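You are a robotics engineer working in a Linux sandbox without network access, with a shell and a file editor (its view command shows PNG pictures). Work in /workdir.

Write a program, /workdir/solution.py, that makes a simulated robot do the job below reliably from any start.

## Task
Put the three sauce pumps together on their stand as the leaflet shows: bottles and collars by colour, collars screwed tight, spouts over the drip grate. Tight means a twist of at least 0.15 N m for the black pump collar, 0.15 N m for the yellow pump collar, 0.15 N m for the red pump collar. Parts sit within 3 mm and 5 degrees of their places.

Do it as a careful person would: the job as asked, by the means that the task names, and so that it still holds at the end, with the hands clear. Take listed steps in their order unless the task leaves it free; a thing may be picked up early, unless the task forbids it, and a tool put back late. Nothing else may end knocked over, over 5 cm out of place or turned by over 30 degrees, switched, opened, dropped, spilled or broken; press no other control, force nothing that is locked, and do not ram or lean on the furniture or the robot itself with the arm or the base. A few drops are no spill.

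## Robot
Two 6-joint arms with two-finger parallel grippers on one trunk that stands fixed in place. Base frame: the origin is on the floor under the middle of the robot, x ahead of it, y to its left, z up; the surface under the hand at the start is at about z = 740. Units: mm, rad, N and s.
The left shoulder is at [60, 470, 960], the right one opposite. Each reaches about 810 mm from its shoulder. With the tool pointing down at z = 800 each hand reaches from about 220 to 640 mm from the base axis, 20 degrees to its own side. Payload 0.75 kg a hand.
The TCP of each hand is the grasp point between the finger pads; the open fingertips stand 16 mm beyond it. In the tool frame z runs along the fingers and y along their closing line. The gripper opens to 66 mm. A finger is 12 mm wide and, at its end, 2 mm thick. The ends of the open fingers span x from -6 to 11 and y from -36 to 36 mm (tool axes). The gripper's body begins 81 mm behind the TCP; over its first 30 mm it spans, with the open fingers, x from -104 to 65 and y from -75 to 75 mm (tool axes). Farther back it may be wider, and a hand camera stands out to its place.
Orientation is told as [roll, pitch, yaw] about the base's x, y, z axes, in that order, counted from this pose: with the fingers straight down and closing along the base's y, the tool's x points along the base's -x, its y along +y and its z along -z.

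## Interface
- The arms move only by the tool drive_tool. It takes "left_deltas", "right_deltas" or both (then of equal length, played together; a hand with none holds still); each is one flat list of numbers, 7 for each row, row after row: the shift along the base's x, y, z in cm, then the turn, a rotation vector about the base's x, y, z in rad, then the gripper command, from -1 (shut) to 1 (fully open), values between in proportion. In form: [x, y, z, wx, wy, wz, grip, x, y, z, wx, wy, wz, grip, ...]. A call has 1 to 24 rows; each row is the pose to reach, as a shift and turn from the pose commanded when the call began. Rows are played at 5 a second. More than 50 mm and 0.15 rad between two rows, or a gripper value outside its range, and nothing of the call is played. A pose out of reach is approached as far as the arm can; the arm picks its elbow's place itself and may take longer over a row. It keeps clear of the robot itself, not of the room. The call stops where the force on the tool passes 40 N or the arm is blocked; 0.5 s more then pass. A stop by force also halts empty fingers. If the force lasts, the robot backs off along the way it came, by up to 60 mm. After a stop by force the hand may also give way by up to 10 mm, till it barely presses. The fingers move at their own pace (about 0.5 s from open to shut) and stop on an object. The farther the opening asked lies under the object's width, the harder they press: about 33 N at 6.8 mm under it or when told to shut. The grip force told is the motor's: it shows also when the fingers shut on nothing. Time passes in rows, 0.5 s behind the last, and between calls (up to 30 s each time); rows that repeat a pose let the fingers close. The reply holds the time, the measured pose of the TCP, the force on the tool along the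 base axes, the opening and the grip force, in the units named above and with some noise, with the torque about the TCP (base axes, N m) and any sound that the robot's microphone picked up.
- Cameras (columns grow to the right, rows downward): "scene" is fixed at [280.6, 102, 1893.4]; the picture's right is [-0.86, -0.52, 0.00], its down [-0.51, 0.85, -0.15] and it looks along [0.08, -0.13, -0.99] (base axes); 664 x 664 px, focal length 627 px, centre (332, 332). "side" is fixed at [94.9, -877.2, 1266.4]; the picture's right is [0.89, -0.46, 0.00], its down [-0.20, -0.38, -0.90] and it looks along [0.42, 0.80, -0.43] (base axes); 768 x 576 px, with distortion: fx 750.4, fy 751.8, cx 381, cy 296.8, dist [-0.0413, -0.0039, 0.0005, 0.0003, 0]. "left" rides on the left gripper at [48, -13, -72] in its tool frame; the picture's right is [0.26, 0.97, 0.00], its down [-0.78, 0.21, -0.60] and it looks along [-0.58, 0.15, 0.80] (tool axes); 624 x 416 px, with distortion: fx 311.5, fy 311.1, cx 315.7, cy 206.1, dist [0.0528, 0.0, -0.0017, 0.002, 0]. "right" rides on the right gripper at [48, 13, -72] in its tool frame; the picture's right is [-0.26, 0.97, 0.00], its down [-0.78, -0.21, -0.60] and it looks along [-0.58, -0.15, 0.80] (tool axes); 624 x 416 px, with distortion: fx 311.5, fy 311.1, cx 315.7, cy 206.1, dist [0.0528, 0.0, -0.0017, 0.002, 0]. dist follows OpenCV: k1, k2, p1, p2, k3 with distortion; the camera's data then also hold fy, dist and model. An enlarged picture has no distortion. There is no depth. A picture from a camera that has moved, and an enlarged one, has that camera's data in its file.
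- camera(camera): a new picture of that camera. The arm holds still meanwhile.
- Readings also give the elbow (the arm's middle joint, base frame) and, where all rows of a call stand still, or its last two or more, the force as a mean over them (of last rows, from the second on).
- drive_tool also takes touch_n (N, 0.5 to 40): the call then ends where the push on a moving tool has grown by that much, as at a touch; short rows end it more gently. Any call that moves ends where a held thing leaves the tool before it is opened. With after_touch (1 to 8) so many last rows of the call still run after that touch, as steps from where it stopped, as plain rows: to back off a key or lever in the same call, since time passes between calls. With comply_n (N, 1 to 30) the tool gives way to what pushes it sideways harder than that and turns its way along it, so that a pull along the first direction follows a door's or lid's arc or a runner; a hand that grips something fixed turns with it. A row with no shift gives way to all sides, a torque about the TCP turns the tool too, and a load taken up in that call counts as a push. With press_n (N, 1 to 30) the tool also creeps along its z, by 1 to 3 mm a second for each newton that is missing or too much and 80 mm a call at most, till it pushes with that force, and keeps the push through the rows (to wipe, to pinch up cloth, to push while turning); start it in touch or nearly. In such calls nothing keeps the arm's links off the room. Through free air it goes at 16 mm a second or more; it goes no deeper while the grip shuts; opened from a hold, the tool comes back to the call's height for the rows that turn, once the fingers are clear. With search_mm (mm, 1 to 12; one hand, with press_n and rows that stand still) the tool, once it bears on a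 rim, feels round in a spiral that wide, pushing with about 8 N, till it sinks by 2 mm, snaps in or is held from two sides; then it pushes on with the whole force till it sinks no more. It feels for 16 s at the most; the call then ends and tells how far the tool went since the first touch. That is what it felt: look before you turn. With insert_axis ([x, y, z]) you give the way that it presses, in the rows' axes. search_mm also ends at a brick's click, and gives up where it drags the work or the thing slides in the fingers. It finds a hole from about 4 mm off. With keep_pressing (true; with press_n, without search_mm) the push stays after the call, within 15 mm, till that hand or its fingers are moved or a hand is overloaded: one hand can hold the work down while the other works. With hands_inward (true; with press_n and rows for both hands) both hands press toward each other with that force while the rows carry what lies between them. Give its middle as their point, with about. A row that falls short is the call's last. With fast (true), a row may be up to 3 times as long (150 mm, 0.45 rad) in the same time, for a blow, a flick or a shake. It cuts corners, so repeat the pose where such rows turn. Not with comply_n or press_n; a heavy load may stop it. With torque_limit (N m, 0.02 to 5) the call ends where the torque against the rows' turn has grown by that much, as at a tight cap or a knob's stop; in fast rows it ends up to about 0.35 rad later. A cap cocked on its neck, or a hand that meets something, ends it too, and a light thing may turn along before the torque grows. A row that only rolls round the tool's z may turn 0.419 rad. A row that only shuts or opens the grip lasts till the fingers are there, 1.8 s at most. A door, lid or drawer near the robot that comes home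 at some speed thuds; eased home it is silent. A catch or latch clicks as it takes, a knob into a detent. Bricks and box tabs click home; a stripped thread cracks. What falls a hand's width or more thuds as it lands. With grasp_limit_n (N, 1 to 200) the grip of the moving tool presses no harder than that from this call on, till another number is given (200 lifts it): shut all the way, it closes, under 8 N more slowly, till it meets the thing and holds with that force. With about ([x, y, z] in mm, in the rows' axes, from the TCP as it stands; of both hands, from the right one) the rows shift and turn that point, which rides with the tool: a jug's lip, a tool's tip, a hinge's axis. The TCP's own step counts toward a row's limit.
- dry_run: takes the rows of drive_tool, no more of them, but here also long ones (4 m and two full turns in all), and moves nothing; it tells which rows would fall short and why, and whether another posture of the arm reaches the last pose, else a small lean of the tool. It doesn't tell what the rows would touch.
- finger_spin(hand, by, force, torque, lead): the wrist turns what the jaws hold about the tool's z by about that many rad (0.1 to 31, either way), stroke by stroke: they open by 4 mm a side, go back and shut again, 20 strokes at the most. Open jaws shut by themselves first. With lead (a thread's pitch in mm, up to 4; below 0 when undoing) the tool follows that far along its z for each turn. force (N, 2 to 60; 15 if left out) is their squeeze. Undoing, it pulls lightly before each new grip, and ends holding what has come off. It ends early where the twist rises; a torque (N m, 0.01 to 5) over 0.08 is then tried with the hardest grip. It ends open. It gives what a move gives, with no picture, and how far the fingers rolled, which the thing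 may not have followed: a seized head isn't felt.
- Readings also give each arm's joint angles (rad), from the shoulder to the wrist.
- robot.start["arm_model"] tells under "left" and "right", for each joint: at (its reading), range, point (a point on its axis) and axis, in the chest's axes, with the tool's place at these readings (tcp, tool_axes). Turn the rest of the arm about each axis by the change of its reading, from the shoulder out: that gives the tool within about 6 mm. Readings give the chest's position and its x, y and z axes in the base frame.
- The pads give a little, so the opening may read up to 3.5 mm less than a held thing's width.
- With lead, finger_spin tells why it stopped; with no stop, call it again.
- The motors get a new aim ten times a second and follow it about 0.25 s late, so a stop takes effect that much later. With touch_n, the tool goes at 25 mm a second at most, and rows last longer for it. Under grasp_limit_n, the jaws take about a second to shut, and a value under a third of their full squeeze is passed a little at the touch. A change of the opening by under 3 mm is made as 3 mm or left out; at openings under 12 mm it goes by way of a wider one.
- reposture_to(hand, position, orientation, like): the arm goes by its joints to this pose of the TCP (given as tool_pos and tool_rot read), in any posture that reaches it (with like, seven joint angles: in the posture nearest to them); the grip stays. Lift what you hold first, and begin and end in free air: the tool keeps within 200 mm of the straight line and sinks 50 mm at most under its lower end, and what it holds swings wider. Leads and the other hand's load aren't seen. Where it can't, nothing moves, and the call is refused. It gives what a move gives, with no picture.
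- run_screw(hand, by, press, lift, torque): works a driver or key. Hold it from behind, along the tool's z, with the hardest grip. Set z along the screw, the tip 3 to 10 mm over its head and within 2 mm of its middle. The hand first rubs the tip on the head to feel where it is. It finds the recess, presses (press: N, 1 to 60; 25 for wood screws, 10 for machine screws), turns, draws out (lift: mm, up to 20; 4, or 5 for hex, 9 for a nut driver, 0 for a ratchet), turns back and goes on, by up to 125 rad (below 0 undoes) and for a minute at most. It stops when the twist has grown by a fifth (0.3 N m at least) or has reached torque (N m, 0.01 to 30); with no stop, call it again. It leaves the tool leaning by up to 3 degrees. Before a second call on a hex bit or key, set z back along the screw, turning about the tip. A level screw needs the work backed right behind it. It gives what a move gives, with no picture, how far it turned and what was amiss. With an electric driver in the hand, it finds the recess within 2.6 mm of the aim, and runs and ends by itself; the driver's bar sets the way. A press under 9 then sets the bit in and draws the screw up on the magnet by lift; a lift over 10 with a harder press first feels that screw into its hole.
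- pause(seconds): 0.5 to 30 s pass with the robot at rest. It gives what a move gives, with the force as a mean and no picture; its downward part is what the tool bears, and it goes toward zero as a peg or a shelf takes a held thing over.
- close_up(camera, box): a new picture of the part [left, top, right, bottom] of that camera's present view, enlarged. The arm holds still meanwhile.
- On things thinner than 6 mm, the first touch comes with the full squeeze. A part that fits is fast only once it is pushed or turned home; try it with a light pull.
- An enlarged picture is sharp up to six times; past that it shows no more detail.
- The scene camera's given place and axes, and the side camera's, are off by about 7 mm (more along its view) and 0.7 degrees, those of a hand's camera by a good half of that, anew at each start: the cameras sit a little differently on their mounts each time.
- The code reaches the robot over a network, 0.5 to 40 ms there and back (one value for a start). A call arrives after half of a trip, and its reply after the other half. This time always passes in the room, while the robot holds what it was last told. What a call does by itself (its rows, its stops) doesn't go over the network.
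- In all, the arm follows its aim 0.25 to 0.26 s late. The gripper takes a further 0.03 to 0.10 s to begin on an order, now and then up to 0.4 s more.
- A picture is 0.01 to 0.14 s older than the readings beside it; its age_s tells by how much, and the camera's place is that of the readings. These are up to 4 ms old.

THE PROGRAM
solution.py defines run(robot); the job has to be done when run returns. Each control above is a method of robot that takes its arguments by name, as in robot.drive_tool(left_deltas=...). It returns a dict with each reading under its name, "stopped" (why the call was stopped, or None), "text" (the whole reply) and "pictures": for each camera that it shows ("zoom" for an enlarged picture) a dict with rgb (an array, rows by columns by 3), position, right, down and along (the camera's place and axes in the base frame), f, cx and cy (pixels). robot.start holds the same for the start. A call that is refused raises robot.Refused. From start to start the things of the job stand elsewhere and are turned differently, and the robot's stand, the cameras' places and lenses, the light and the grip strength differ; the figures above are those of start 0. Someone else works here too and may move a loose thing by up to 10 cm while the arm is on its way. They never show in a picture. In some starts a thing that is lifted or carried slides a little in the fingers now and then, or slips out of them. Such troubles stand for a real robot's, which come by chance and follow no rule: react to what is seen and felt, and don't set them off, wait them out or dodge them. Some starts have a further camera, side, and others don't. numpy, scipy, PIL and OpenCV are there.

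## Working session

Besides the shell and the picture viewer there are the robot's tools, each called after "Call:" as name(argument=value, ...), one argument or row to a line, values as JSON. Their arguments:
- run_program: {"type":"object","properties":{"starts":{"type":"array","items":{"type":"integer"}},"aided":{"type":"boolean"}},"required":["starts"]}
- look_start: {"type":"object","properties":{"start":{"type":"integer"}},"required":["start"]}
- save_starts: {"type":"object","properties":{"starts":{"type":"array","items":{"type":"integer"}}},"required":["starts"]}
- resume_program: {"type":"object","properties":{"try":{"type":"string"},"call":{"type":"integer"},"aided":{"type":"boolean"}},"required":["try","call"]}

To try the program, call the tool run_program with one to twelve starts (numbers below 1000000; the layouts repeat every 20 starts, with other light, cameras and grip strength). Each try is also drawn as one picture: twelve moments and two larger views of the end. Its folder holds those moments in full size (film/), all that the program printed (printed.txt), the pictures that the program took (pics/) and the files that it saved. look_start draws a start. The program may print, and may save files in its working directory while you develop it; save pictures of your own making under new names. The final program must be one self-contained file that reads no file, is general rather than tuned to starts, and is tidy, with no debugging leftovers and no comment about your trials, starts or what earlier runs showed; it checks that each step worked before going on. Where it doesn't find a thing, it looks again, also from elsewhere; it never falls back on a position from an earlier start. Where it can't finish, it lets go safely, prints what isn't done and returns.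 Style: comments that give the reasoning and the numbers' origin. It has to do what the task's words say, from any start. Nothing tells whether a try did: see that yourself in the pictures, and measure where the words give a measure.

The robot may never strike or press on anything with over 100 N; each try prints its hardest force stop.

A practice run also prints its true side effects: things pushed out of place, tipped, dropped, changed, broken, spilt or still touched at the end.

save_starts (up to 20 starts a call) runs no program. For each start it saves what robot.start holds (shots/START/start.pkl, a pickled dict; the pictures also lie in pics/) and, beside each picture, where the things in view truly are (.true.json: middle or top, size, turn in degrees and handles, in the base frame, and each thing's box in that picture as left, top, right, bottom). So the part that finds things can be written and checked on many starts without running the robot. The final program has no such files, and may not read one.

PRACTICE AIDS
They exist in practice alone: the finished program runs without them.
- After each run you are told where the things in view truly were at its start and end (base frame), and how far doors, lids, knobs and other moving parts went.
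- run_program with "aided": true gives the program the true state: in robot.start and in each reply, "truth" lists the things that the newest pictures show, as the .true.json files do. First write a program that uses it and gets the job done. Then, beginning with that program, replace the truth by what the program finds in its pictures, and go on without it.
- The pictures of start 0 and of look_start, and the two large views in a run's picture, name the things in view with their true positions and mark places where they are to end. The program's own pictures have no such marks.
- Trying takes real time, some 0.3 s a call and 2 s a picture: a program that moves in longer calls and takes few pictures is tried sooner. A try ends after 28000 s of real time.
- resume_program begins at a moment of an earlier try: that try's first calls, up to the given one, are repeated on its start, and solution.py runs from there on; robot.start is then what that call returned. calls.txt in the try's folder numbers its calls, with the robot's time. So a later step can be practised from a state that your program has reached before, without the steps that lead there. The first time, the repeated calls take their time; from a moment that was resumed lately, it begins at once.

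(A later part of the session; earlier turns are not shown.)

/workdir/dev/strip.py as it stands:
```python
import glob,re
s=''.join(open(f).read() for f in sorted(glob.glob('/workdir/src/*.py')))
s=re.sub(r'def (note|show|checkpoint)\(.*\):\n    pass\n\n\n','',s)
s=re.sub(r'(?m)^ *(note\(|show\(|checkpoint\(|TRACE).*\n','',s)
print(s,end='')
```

```bash
cd /workdir && grep -v -e register -e locate -e ' base' runs/045_start5/log.txt | cut -c1-130
```

```text
[1018 t1340 c3] check head spout 0.58 -90.5 TRUE [([30.0, 30.2, 128.0], 91.0, 3), ([-84.1, -1.9, 128.0], 2.0, 3)]
[1022 t1352 c3]   cap 0.68 2.7 0.0 0.12
[1027 t1362 c4] check head spout 0.57 -90.6 TRUE [([30.0, 30.2, 128.0], 91.0, 3), ([-84.1, -1.9, 128.0], 2.0, 3)]
[1037 t1378 c4]   cap 0.67 2.7 25.3 0.13
[1043 t1392 c5] check head spout 0.62 -1.0 TRUE [([0.0, 0.0, 129.0], 1.0, 2), ([-84.1, -1.9, 128.0], 2.0, 3)]
[1043 t1392 c5] CHECKPOINT head-yellow 1043
[1043 t1392 c11] plans [('right', 5.31)]
[1046 t1403 c11] examine head 0 [0.43 0.24 0.16 0.44 0.17] [ 0.48 -7.91 -8.68 -4.56 19.91 -2.86]
[1046 t1403 c12] take head right cost 4.81 tool [ 491.   -438.15  792.75] [ 0.09  0.81 -0.58] grasp [ -4.41 -44.57  64.42] 26.8
[1048 t1406 c12] examine head 0 [0.48] [-0.49  0.12 -0.45 -0.85  0.26  0.52]
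[1048 t1406 c12]   both [-0.67 -0.07 -0.22 -0.66  0.31  0.66]
[1055 t1412 c12]   miss [ 0.09  0.58 -0.34 -0.   -0.   -0.  ]
[1056 t1413 c12]   width 5.8 of 6.8
[1059 t1420 c13] observer 3.0042720865343795
[1059 t1420 c13] CHECKPOINT above 1059
[1062 t1426 c13] sight head to seat [ -2.79  -2.52 -38.47  -1.43   2.69  -3.07] TRUE [([83.0, 2.8, 167.0], 2.0, 2), ([0.0, 0.0, 12
[1067 t1429 c14] sight head to seat [  0.07  -0.69 -29.07   0.18  -1.    -0.72] TRUE [([83.1, 0.8, 159.0], -1.0, 1), ([0.0, 0.0, 1
[1079 t1439 c14]   down 0.6 [(-0.1, 0.7, 8.1, 1), (-1.4, -1.3, 0.4, 0), (-0.2, 0.0, 0.8, 0), (0.5, 1.3, 0.7, 1), (-0.1, -0.0, -3.4
[1081 t1439 c14] sight head to seat [ 0.65 -1.1  -1.16  0.27 -0.02 -0.98] TRUE [([84.2, -0.1, 130.0], -1.0, 0), ([0.1, -1.0, 129.0
[1081 t1439 c14]   depth 19.8 wanted 21.0
[1081 t1439 c14] CHECKPOINT in 1081
[1085 t1442 c15] check head 0.71 [ 1.02 -0.21  2.33 -1.02 -5.13 -0.33] TRUE [([83.2, -0.2, 128.0], -1.0, 4), ([0.1, -1.0, 129.0], 
[1085 t1442 c15]   seated 2.9 0.9
[1088 t1449 c15] check head spout 0.58 0.9 TRUE [([83.2, -0.2, 128.0], -1.0, 4), ([0.1, -1.0, 129.0], 1.0, 3), ([-84.1, -1.9, 128.
[1088 t1449 c15] CHECKPOINT head-red 1088
[1089 t1449 c16] check head spout 0.51 -2.6 TRUE [([83.2, -0.2, 128.0], -1.0, 4), ([0.1, -1.0, 129.0], 1.0, 3), ([-84.1, -1.9, 128
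[1090 t1449 c16] check head spout 0.63 -1.0 TRUE [([83.2, -0.2, 128.0], -1.0, 4), ([0.1, -1.0, 129.0], 1.0, 3), ([-84.1, -1.9, 128
[1091 t1449 c17] check head spout 0.59 0.9 TRUE [([83.2, -0.2, 128.0], -1.0, 4), ([0.1, -1.0, 129.0], 1.0, 3), ([-84.1, -1.9, 128.
[1092 t1449 c17] check head spout 0.53 -2.6 TRUE [([83.2, -0.2, 128.0], -1.0, 4), ([0.1, -1.0, 129.0], 1.0, 3), ([-84.1, -1.9, 128
[1103 t1466 c17]   cap 0.65 -2.4 25.6 0.0
[1109 t1476 c18] check head spout 0.57 -0.3 TRUE [([83.2, -0.2, 128.0], -1.0, 5), ([0.1, -1.0, 129.0], 1.0, 3), ([-85.1, -1.9, 128
[1109 t1476 c18] CHECKPOINT head-black 1109
[1110 t1476 c19] check head spout 0.58 -0.3 TRUE [([83.2, -0.2, 128.0], -1.0, 5), ([0.1, -1.0, 129.0], 1.0, 3), ([-85.1, -1.9, 128
[1111 t1476 c19] check head spout 0.63 -1.0 TRUE [([83.2, -0.2, 128.0], -1.0, 5), ([0.1, -1.0, 129.0], 1.0, 3), ([-85.1, -1.9, 128
[1112 t1476 c20] check head spout 0.57 0.9 TRUE [([83.2, -0.2, 128.0], -1.0, 5), ([0.1, -1.0, 129.0], 1.0, 3), ([-85.1, -1.9, 128.
[1114 t1480 c20] END []
```

View /workdir/runs/045_start5/film.png

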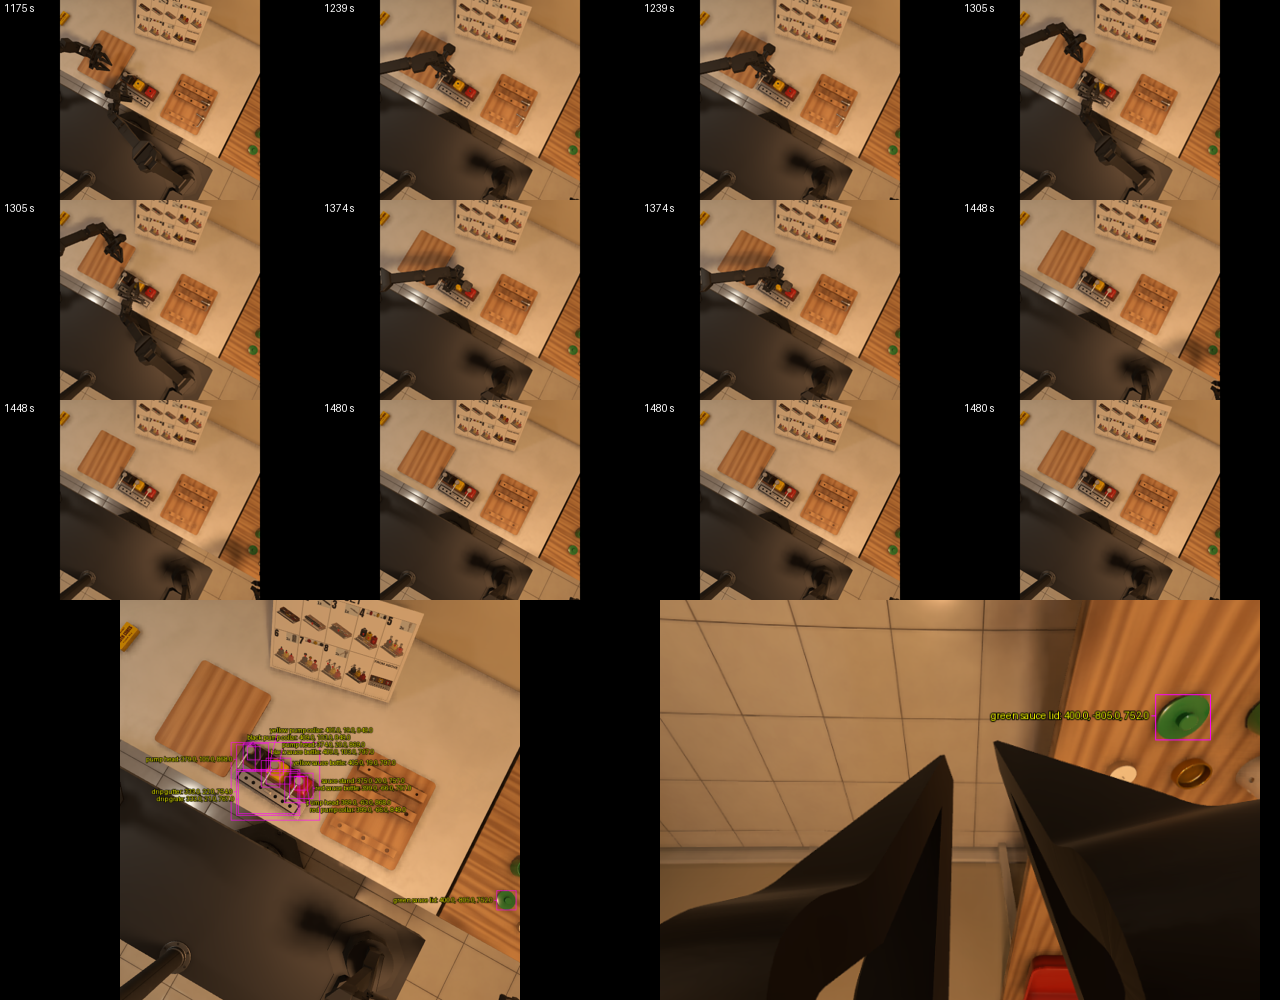

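```bash
cd /workdir; ls; cat build.sh; wc -l src/*.py dev/*.py
```

```text
build.sh
dev
old
pics
runs
shots
solution.py
src
start0
#!/bin/bash
# ./build.sh            -> final solution.py (dev lines stripped); ./build.sh exp.py -> dev solution with experiment
cd /workdir
cat src/*.py dev/devtools.py > dev/lib.py
if [ -z "$1" ]; then python3 dev/strip.py > solution.py; else cat dev/lib.py "$@" > solution.py; fi
python3 -m py_compile solution.py && rm -rf __pycache__
   180 src/a_geometry.py
   146 src/b_shapes.py
   116 src/b_things.py
   351 src/c_vision.py
   256 src/d_arm.py
   175 src/e_calibration.py
   204 src/f_world.py
   228 src/g_planning.py
   264 src/h_handling.py
   266 src/i_fitting.py
   229 src/j_job.py
    14 dev/an1.py
     9 dev/an10.py
    37 dev/an11.py
    10 dev/an12.py
    15 dev/an13.py
    18 dev/an14.py
    24 dev/an15.py
    38 dev/an16.py
    59 dev/an17.py
    51 dev/an18.py
    10 dev/an19.py
    69 dev/an2.py
    17 dev/an20.py
    32 dev/an21.py
    16 dev/an22.py
     6 dev/an23.py
    25 dev/an24.py
    37 dev/an3.py
    18 dev/an30.py
     8 dev/an31.py
    16 dev/an32.py
    15 dev/an33.py
    14 dev/an4.py
    12 dev/an40.py
    21 dev/an5.py
     7 dev/an6.py
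     5 dev/an7.py
    14 dev/an8.py
     6 dev/an9.py
   117 dev/devtools.py
    48 dev/dims.py
    35 dev/e1.py
    23 dev/e10.py
    15 dev/e11.py
    19 dev/e12.py
     8 dev/e13.py
    16 dev/e14.py
    27 dev/e15.py
    20 dev/e16.py
    20 dev/e17.py
    36 dev/e2.py
    47 dev/e3.py
    22 dev/e4.py
    35 dev/e5.py
    34 dev/e6.py
    31 dev/e7.py
    22 dev/e8.py
    29 dev/e9.py
     5 dev/j1.py
    15 dev/j2.py
    35 dev/kin.py
  2532 dev/lib.py
    19 dev/m1.py
     5 dev/m2.py
    49 dev/m3.py
    15 dev/m4.py
    18 dev/m5.py
    20 dev/m6.py
     8 dev/m7.py
    43 dev/p1.py
    13 dev/p2.py
    33 dev/p3.py
    14 dev/r1.py
     7 dev/r2.py
    10 dev/sh.py
     5 dev/strip.py
    20 dev/v1.py
    10 dev/x1.py
    22 dev/x2.py
    21 dev/x3.py
  6561 total
```

```bash
cd /workdir; cat src/j_job.py
```

```text
# ---------------------------------------------------------------------------
# Screwing the collars, turning the spouts, and the job as a whole
# ---------------------------------------------------------------------------

ROLL = np.eye(6)[5]
TIGHT = 0.3  # N m as read: the 0.15 asked for, and as much again for the wrist's friction and the noise
STEPS = [(GUTTER, None), (GRATE, None), *itertools.product((BOTTLE, BARREL, SPRING, COLLAR, HEAD), POCKETS)]


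def plumb(arm, point, roll, lean=0.0):
    """The posture that has the fingertips about a point, from straight above or pointed outward by so much."""
    R = rotation(np.cross(unit((point - arm.base) * [1, 1, 0]), Z) * lean) @ DOWN
    return np.r_[posture(arm.base, pose(point - R[:, 2] * TIP[2], R))[:5], roll]


class Job(Fitter):
    def nearer_arm(self, point, opening):
        """The arm to turn something there; the other one makes room."""
        arm = min(self.arms.values(), key=lambda arm: norm((point - arm.base_at_stand)[:2]))
        arm.base, arm.opening = arm.base_at_stand, opening
        self.planner.park(self.planner.other(arm))
        return arm

    # -- the collars ---------------------------------------------------------

    def stroke(self, arm):
        """Roll the wrist through its range, following the thread down. It tells whether the collar
        came tight. Fingers that slip for long walk off the collar, so once the twist rises it goes
        by single rows; wrist, pads and bottle take up one such row with about 0.4 N m."""
        width, rising = arm.width, False
        while arm.q[5] < 2.3:
            step = 0.13 * (ROLL + np.linalg.solve(jacobian(arm.q), np.r_[Z * -PITCH / (2 * np.pi), 0, 0, 0]))
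            if rising:
                arm.drive([arm.motors + arm.lag + 0.1 * ROLL] * 3)
            else:
                with contextlib.suppress(Trouble):
                    arm.drive(list(arm.motors + arm.lag + np.arange(1, 11)[:, None] * step), torque_limit=0.15)
            twist = arm.reply[arm.hand + "_torque"][2]
            note("   turn", rising, round(arm.q[5], 2), twist, arm.lag[5:], arm.width, bool(arm.reply["stopped"]))
            if arm.width < width - 2:
                raise Trouble("the fingers slipped off the collar")
            if rising and twist > TIGHT:
                return True
            rising = bool(arm.reply["stopped"]) or twist > 0.16
        return False

    def screw(self, collar):
        """Screw a collar down that lies on its neck, looking at it before each stroke. One that lies
        cocked is levelled by fingers that close softly along its lean; then it drops onto the thread."""
        seat, hosts = self.world.seat(COLLAR, collar.pump), self.hosts(COLLAR, collar.pump)
        neck, tight, levellings = seat[:3, 3], False, 0
        arm = self.nearer_arm(neck, 54)
        self.planner.travel(arm, plumb(arm, neck + Z * (THREAD + 27), -2.6))
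        for _ in range(10):
            fits = []
            for guess in collar.T, shifted(seat, Z * THREAD):
                fits.append(self.locate(collar, lambda: guess, [(arm, None)], hosts, neck, neck, 55, [1.2, 1.2, 3], 0.15))
                T, score = max(fits, key=lambda f: f[1])
                if score > 0.38:
                    break
            note("check", "collar", round(score, 2), gap(seat, T) * [1, 1, 1, 57, 57, 57])
            if score < 0.25:
                if not collar.turned:
                    collar.lose()
                raise Trouble(f"the {collar.name} is not on its neck")
            collar.T, height, cocked = T, T[2, 3] - neck[2], angle(T[:3, 2], Z) > 0.13
            # A look from above tells the height to a few mm only; the turns that it took count too.
            if tight and height < (5.5 if collar.turned > 9 else 2.5):
                collar.T, collar.done = seat, True
                return
            levellings += cocked
            if levellings > 2 and not collar.turned:
                collar.loose_at(T)
                raise Trouble(f"the {collar.name} lies cocked on its neck")
            roll = -2.6 + cocked * ((heading(arm.tool[:3, 1]) - heading(T[:3, 2]) + arm.q[5] + 2.6) % np.pi)
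            arm.roll(roll)
            arm.close_in(forward(arm.base, plumb(arm, neck + Z * (np.clip(height, 0, THREAD + 3) + 7), roll)), stride=3)
            arm.grip(0, grasp_limit_n=3 if cocked else 17)
            tight = not cocked and 34 < arm.width < 38.2 and self.stroke(arm)
            collar.turned += (arm.q[5] - roll) * (arm.q[5] > roll + 0.1)
            arm.grip(54, grasp_limit_n=200)
            arm.rise(20)
            arm.make_sure()
        raise Trouble(f"the {collar.name} does not screw down")

    # -- the heads -----------------------------------------------------------

    def spout_turn(self, head):
        """The turn that brings a spout over the grate: the short way, unless another head is in that.
        The scene camera finds the cap first, and then the spout on its round about it."""
        seat = self.world.seat(HEAD, head.pump)
        self.planner.park(*self.arms.values())
        picture = self.scene.picture(apply(seat, Z * 53), 85)
        T = fit(CAP, seat, [picture], freedom([3, 3, 0.1], 0.001))
        T = max((T @ pose(R=rz(a)) for a in np.arange(0, 2 * np.pi, 0.01)), key=lambda each: picture.agreement(SPOUT, each, [(CAP, T)]))
        T = polish(HEAD.shape, T, [picture], freedom([1, 1, 0.1], [0.03, 0.03, 0.02]))
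        score, short = picture.agreement(SPOUT, T, [(CAP, T)]), wrap(heading(seat[:3, 0]) - heading(T[:3, 0]))
        note("check", "head", "spout", round(score, 2), round(np.degrees(short), 1))
        show("spout", [picture], [(HEAD.shape, T)])
        if score < 0.25:
            head.lose()
            raise Trouble(f"there is no head on the {head.pump} pump")
        head.T = seat @ pose(R=rz(-short))
        heads = [(part.shape, part.T) for part in self.world.parts if part.fitted and part.kind is HEAD and part is not head]
        free = all(clearance([(head.shape, seat @ pose(R=rz(-a)))], heads, 3) >= 3 for a in np.linspace(0, short, 25)[:-2])
        return short if free or abs(short) < 0.5 else short - np.sign(short) * 2 * np.pi

    def aim_spout(self, head):
        """The head turns freely, so a light grip on its cap does, and the hand may lean a little where
        the arm would else be stretched."""
        seat, hosts = self.world.seat(HEAD, head.pump), self.hosts(HEAD, head.pump)
        cap = apply(seat, Z * 48)
        for _ in range(6):
            by = np.clip(self.spout_turn(head), -2.5, 2.5)
            if abs(by) < rad(1.8):
                head.done = True
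                return
            arm = self.nearer_arm(cap, 50)
            lean = np.clip((norm((cap - arm.base)[:2]) - 550) / 200, 0, 0.13)
            roll = by / 2 + wrap(heading(forward(0, plumb(arm, cap, 0, lean))[:3, 1]) - heading(head.T[:3, 0]) - by / 2, np.pi)
            self.planner.travel(arm, plumb(arm, cap + Z * 22, roll, lean))
            T, score = self.locate(head, lambda: head.T, [(arm, None)], hosts, seat[:3, 3], cap, 70, [1.2, 1.2, 3], 0.03)
            high = (T - seat)[2, 3] * (score > 0.25)
            arm.close_in(forward(arm.base, plumb(arm, cap + Z * high, roll, lean)), stride=3)
            arm.grip(0, grasp_limit_n=6)
            note("  cap", round(score, 2), round(high, 1), arm.width, round(lean, 2))
            if 23 < arm.width < 28:
                arm.roll(arm.q[5] - by)
                head.T = turn_about(cap, rz(by)) @ head.T
            arm.grip(50, grasp_limit_n=200)
            arm.rise(25)
        raise Trouble(f"the spout of the {head.pump} pump does not stay over the grate")

    # -- the whole -----------------------------------------------------------

    def open_steps(self):
        parts = [(kind, pump, self.world and self.world.fitted(kind, pump)) for kind, pump in STEPS]
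        return [(kind, pump) for kind, pump, part in parts if not (part and part.done)]

    def advance(self, kind, pump):
        """Do what comes next for this place."""
        part, holder = self.world.fitted(kind, pump), next((arm for arm in self.arms.values() if arm.load), None)
        if holder and holder.load.kind is kind and not part:
            self.insert(holder, pump)
        elif holder:
            self.put_aside(holder)
        elif not part:
            self.fetch(kind, pump)
        elif kind is COLLAR:
            self.screw(part)
        else:
            self.aim_spout(part)

    def fit_part(self, kind, pump):
        for _ in range(8):
            if (kind, pump) not in self.open_steps():
                return
            self.advance(kind, pump)
        raise Trouble(f"the {kind.name} cannot be brought to its place")

    def free_hands(self, keep):
        """After a mishap: let go of what is fixed or gone, and set a part down unless it is to be kept."""
        for arm in self.arms.values():
            arm.read(self.robot.pause(seconds=0.5))
            if arm.load and arm.width < 2.5:
                arm.load.T = arm.carried
                arm.load.lose()
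                arm.load = None
            if arm.load and arm.load.kind is STAND:
                self.let_go(arm)
            elif arm.load:
                self.lift(arm)
                if not keep:
                    self.put_aside(arm)
            elif arm.opening < 5:
                arm.grip(min(arm.width + 14, OPEN), grasp_limit_n=200)
                self.draw_back(arm)

    def persist(self, action, *arguments):
        """Try an action up to eight times, taking stock after each mishap. Every second time, what
        is held is set down and taken anew."""
        for attempt in range(8):
            try:
                if attempt and self.world:
                    self.free_hands(keep=attempt % 2)
                    self.survey()
                return action(*arguments)
            except Exception as error:
                print(f"{action.__name__}: {error}")
                note("TROUBLE", action.__name__, error)
        raise Trouble("it went wrong eight times")

    def review(self):
        """A head may have been turned while its neighbour was fitted."""
        for pump in POCKETS:
            head = self.world.fitted(HEAD, pump)
            if head and abs(self.spout_turn(head)) > rad(2.5):
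                head.done = False

    def do(self):
        for action in self.prepare, self.take_stock, self.place_stand:
            self.persist(action)
            checkpoint(self, action.__name__)
        for _ in range(3):
            for kind, pump in self.open_steps():
                self.persist(self.fit_part, kind, pump)
                checkpoint(self, f"{kind.name}-{pump}")
            self.persist(self.review)
            if not self.open_steps():
                return

    def leave(self):
        for attempt in range(3):
                self.free_hands(keep=False)
                return self.planner.park(*self.arms.values())


def run(robot):
    job = Job(robot)
    try:
        job.do()
    except Trouble as trouble:
        print(f"Giving up: {trouble}.")
    job.leave()
    left = [kind.name + f" ({pump} pump)" * bool(pump) for kind, pump in job.open_steps()]
    print("Not done: " + ", ".join(left) if left else "The three pumps are together on their stand.")
```

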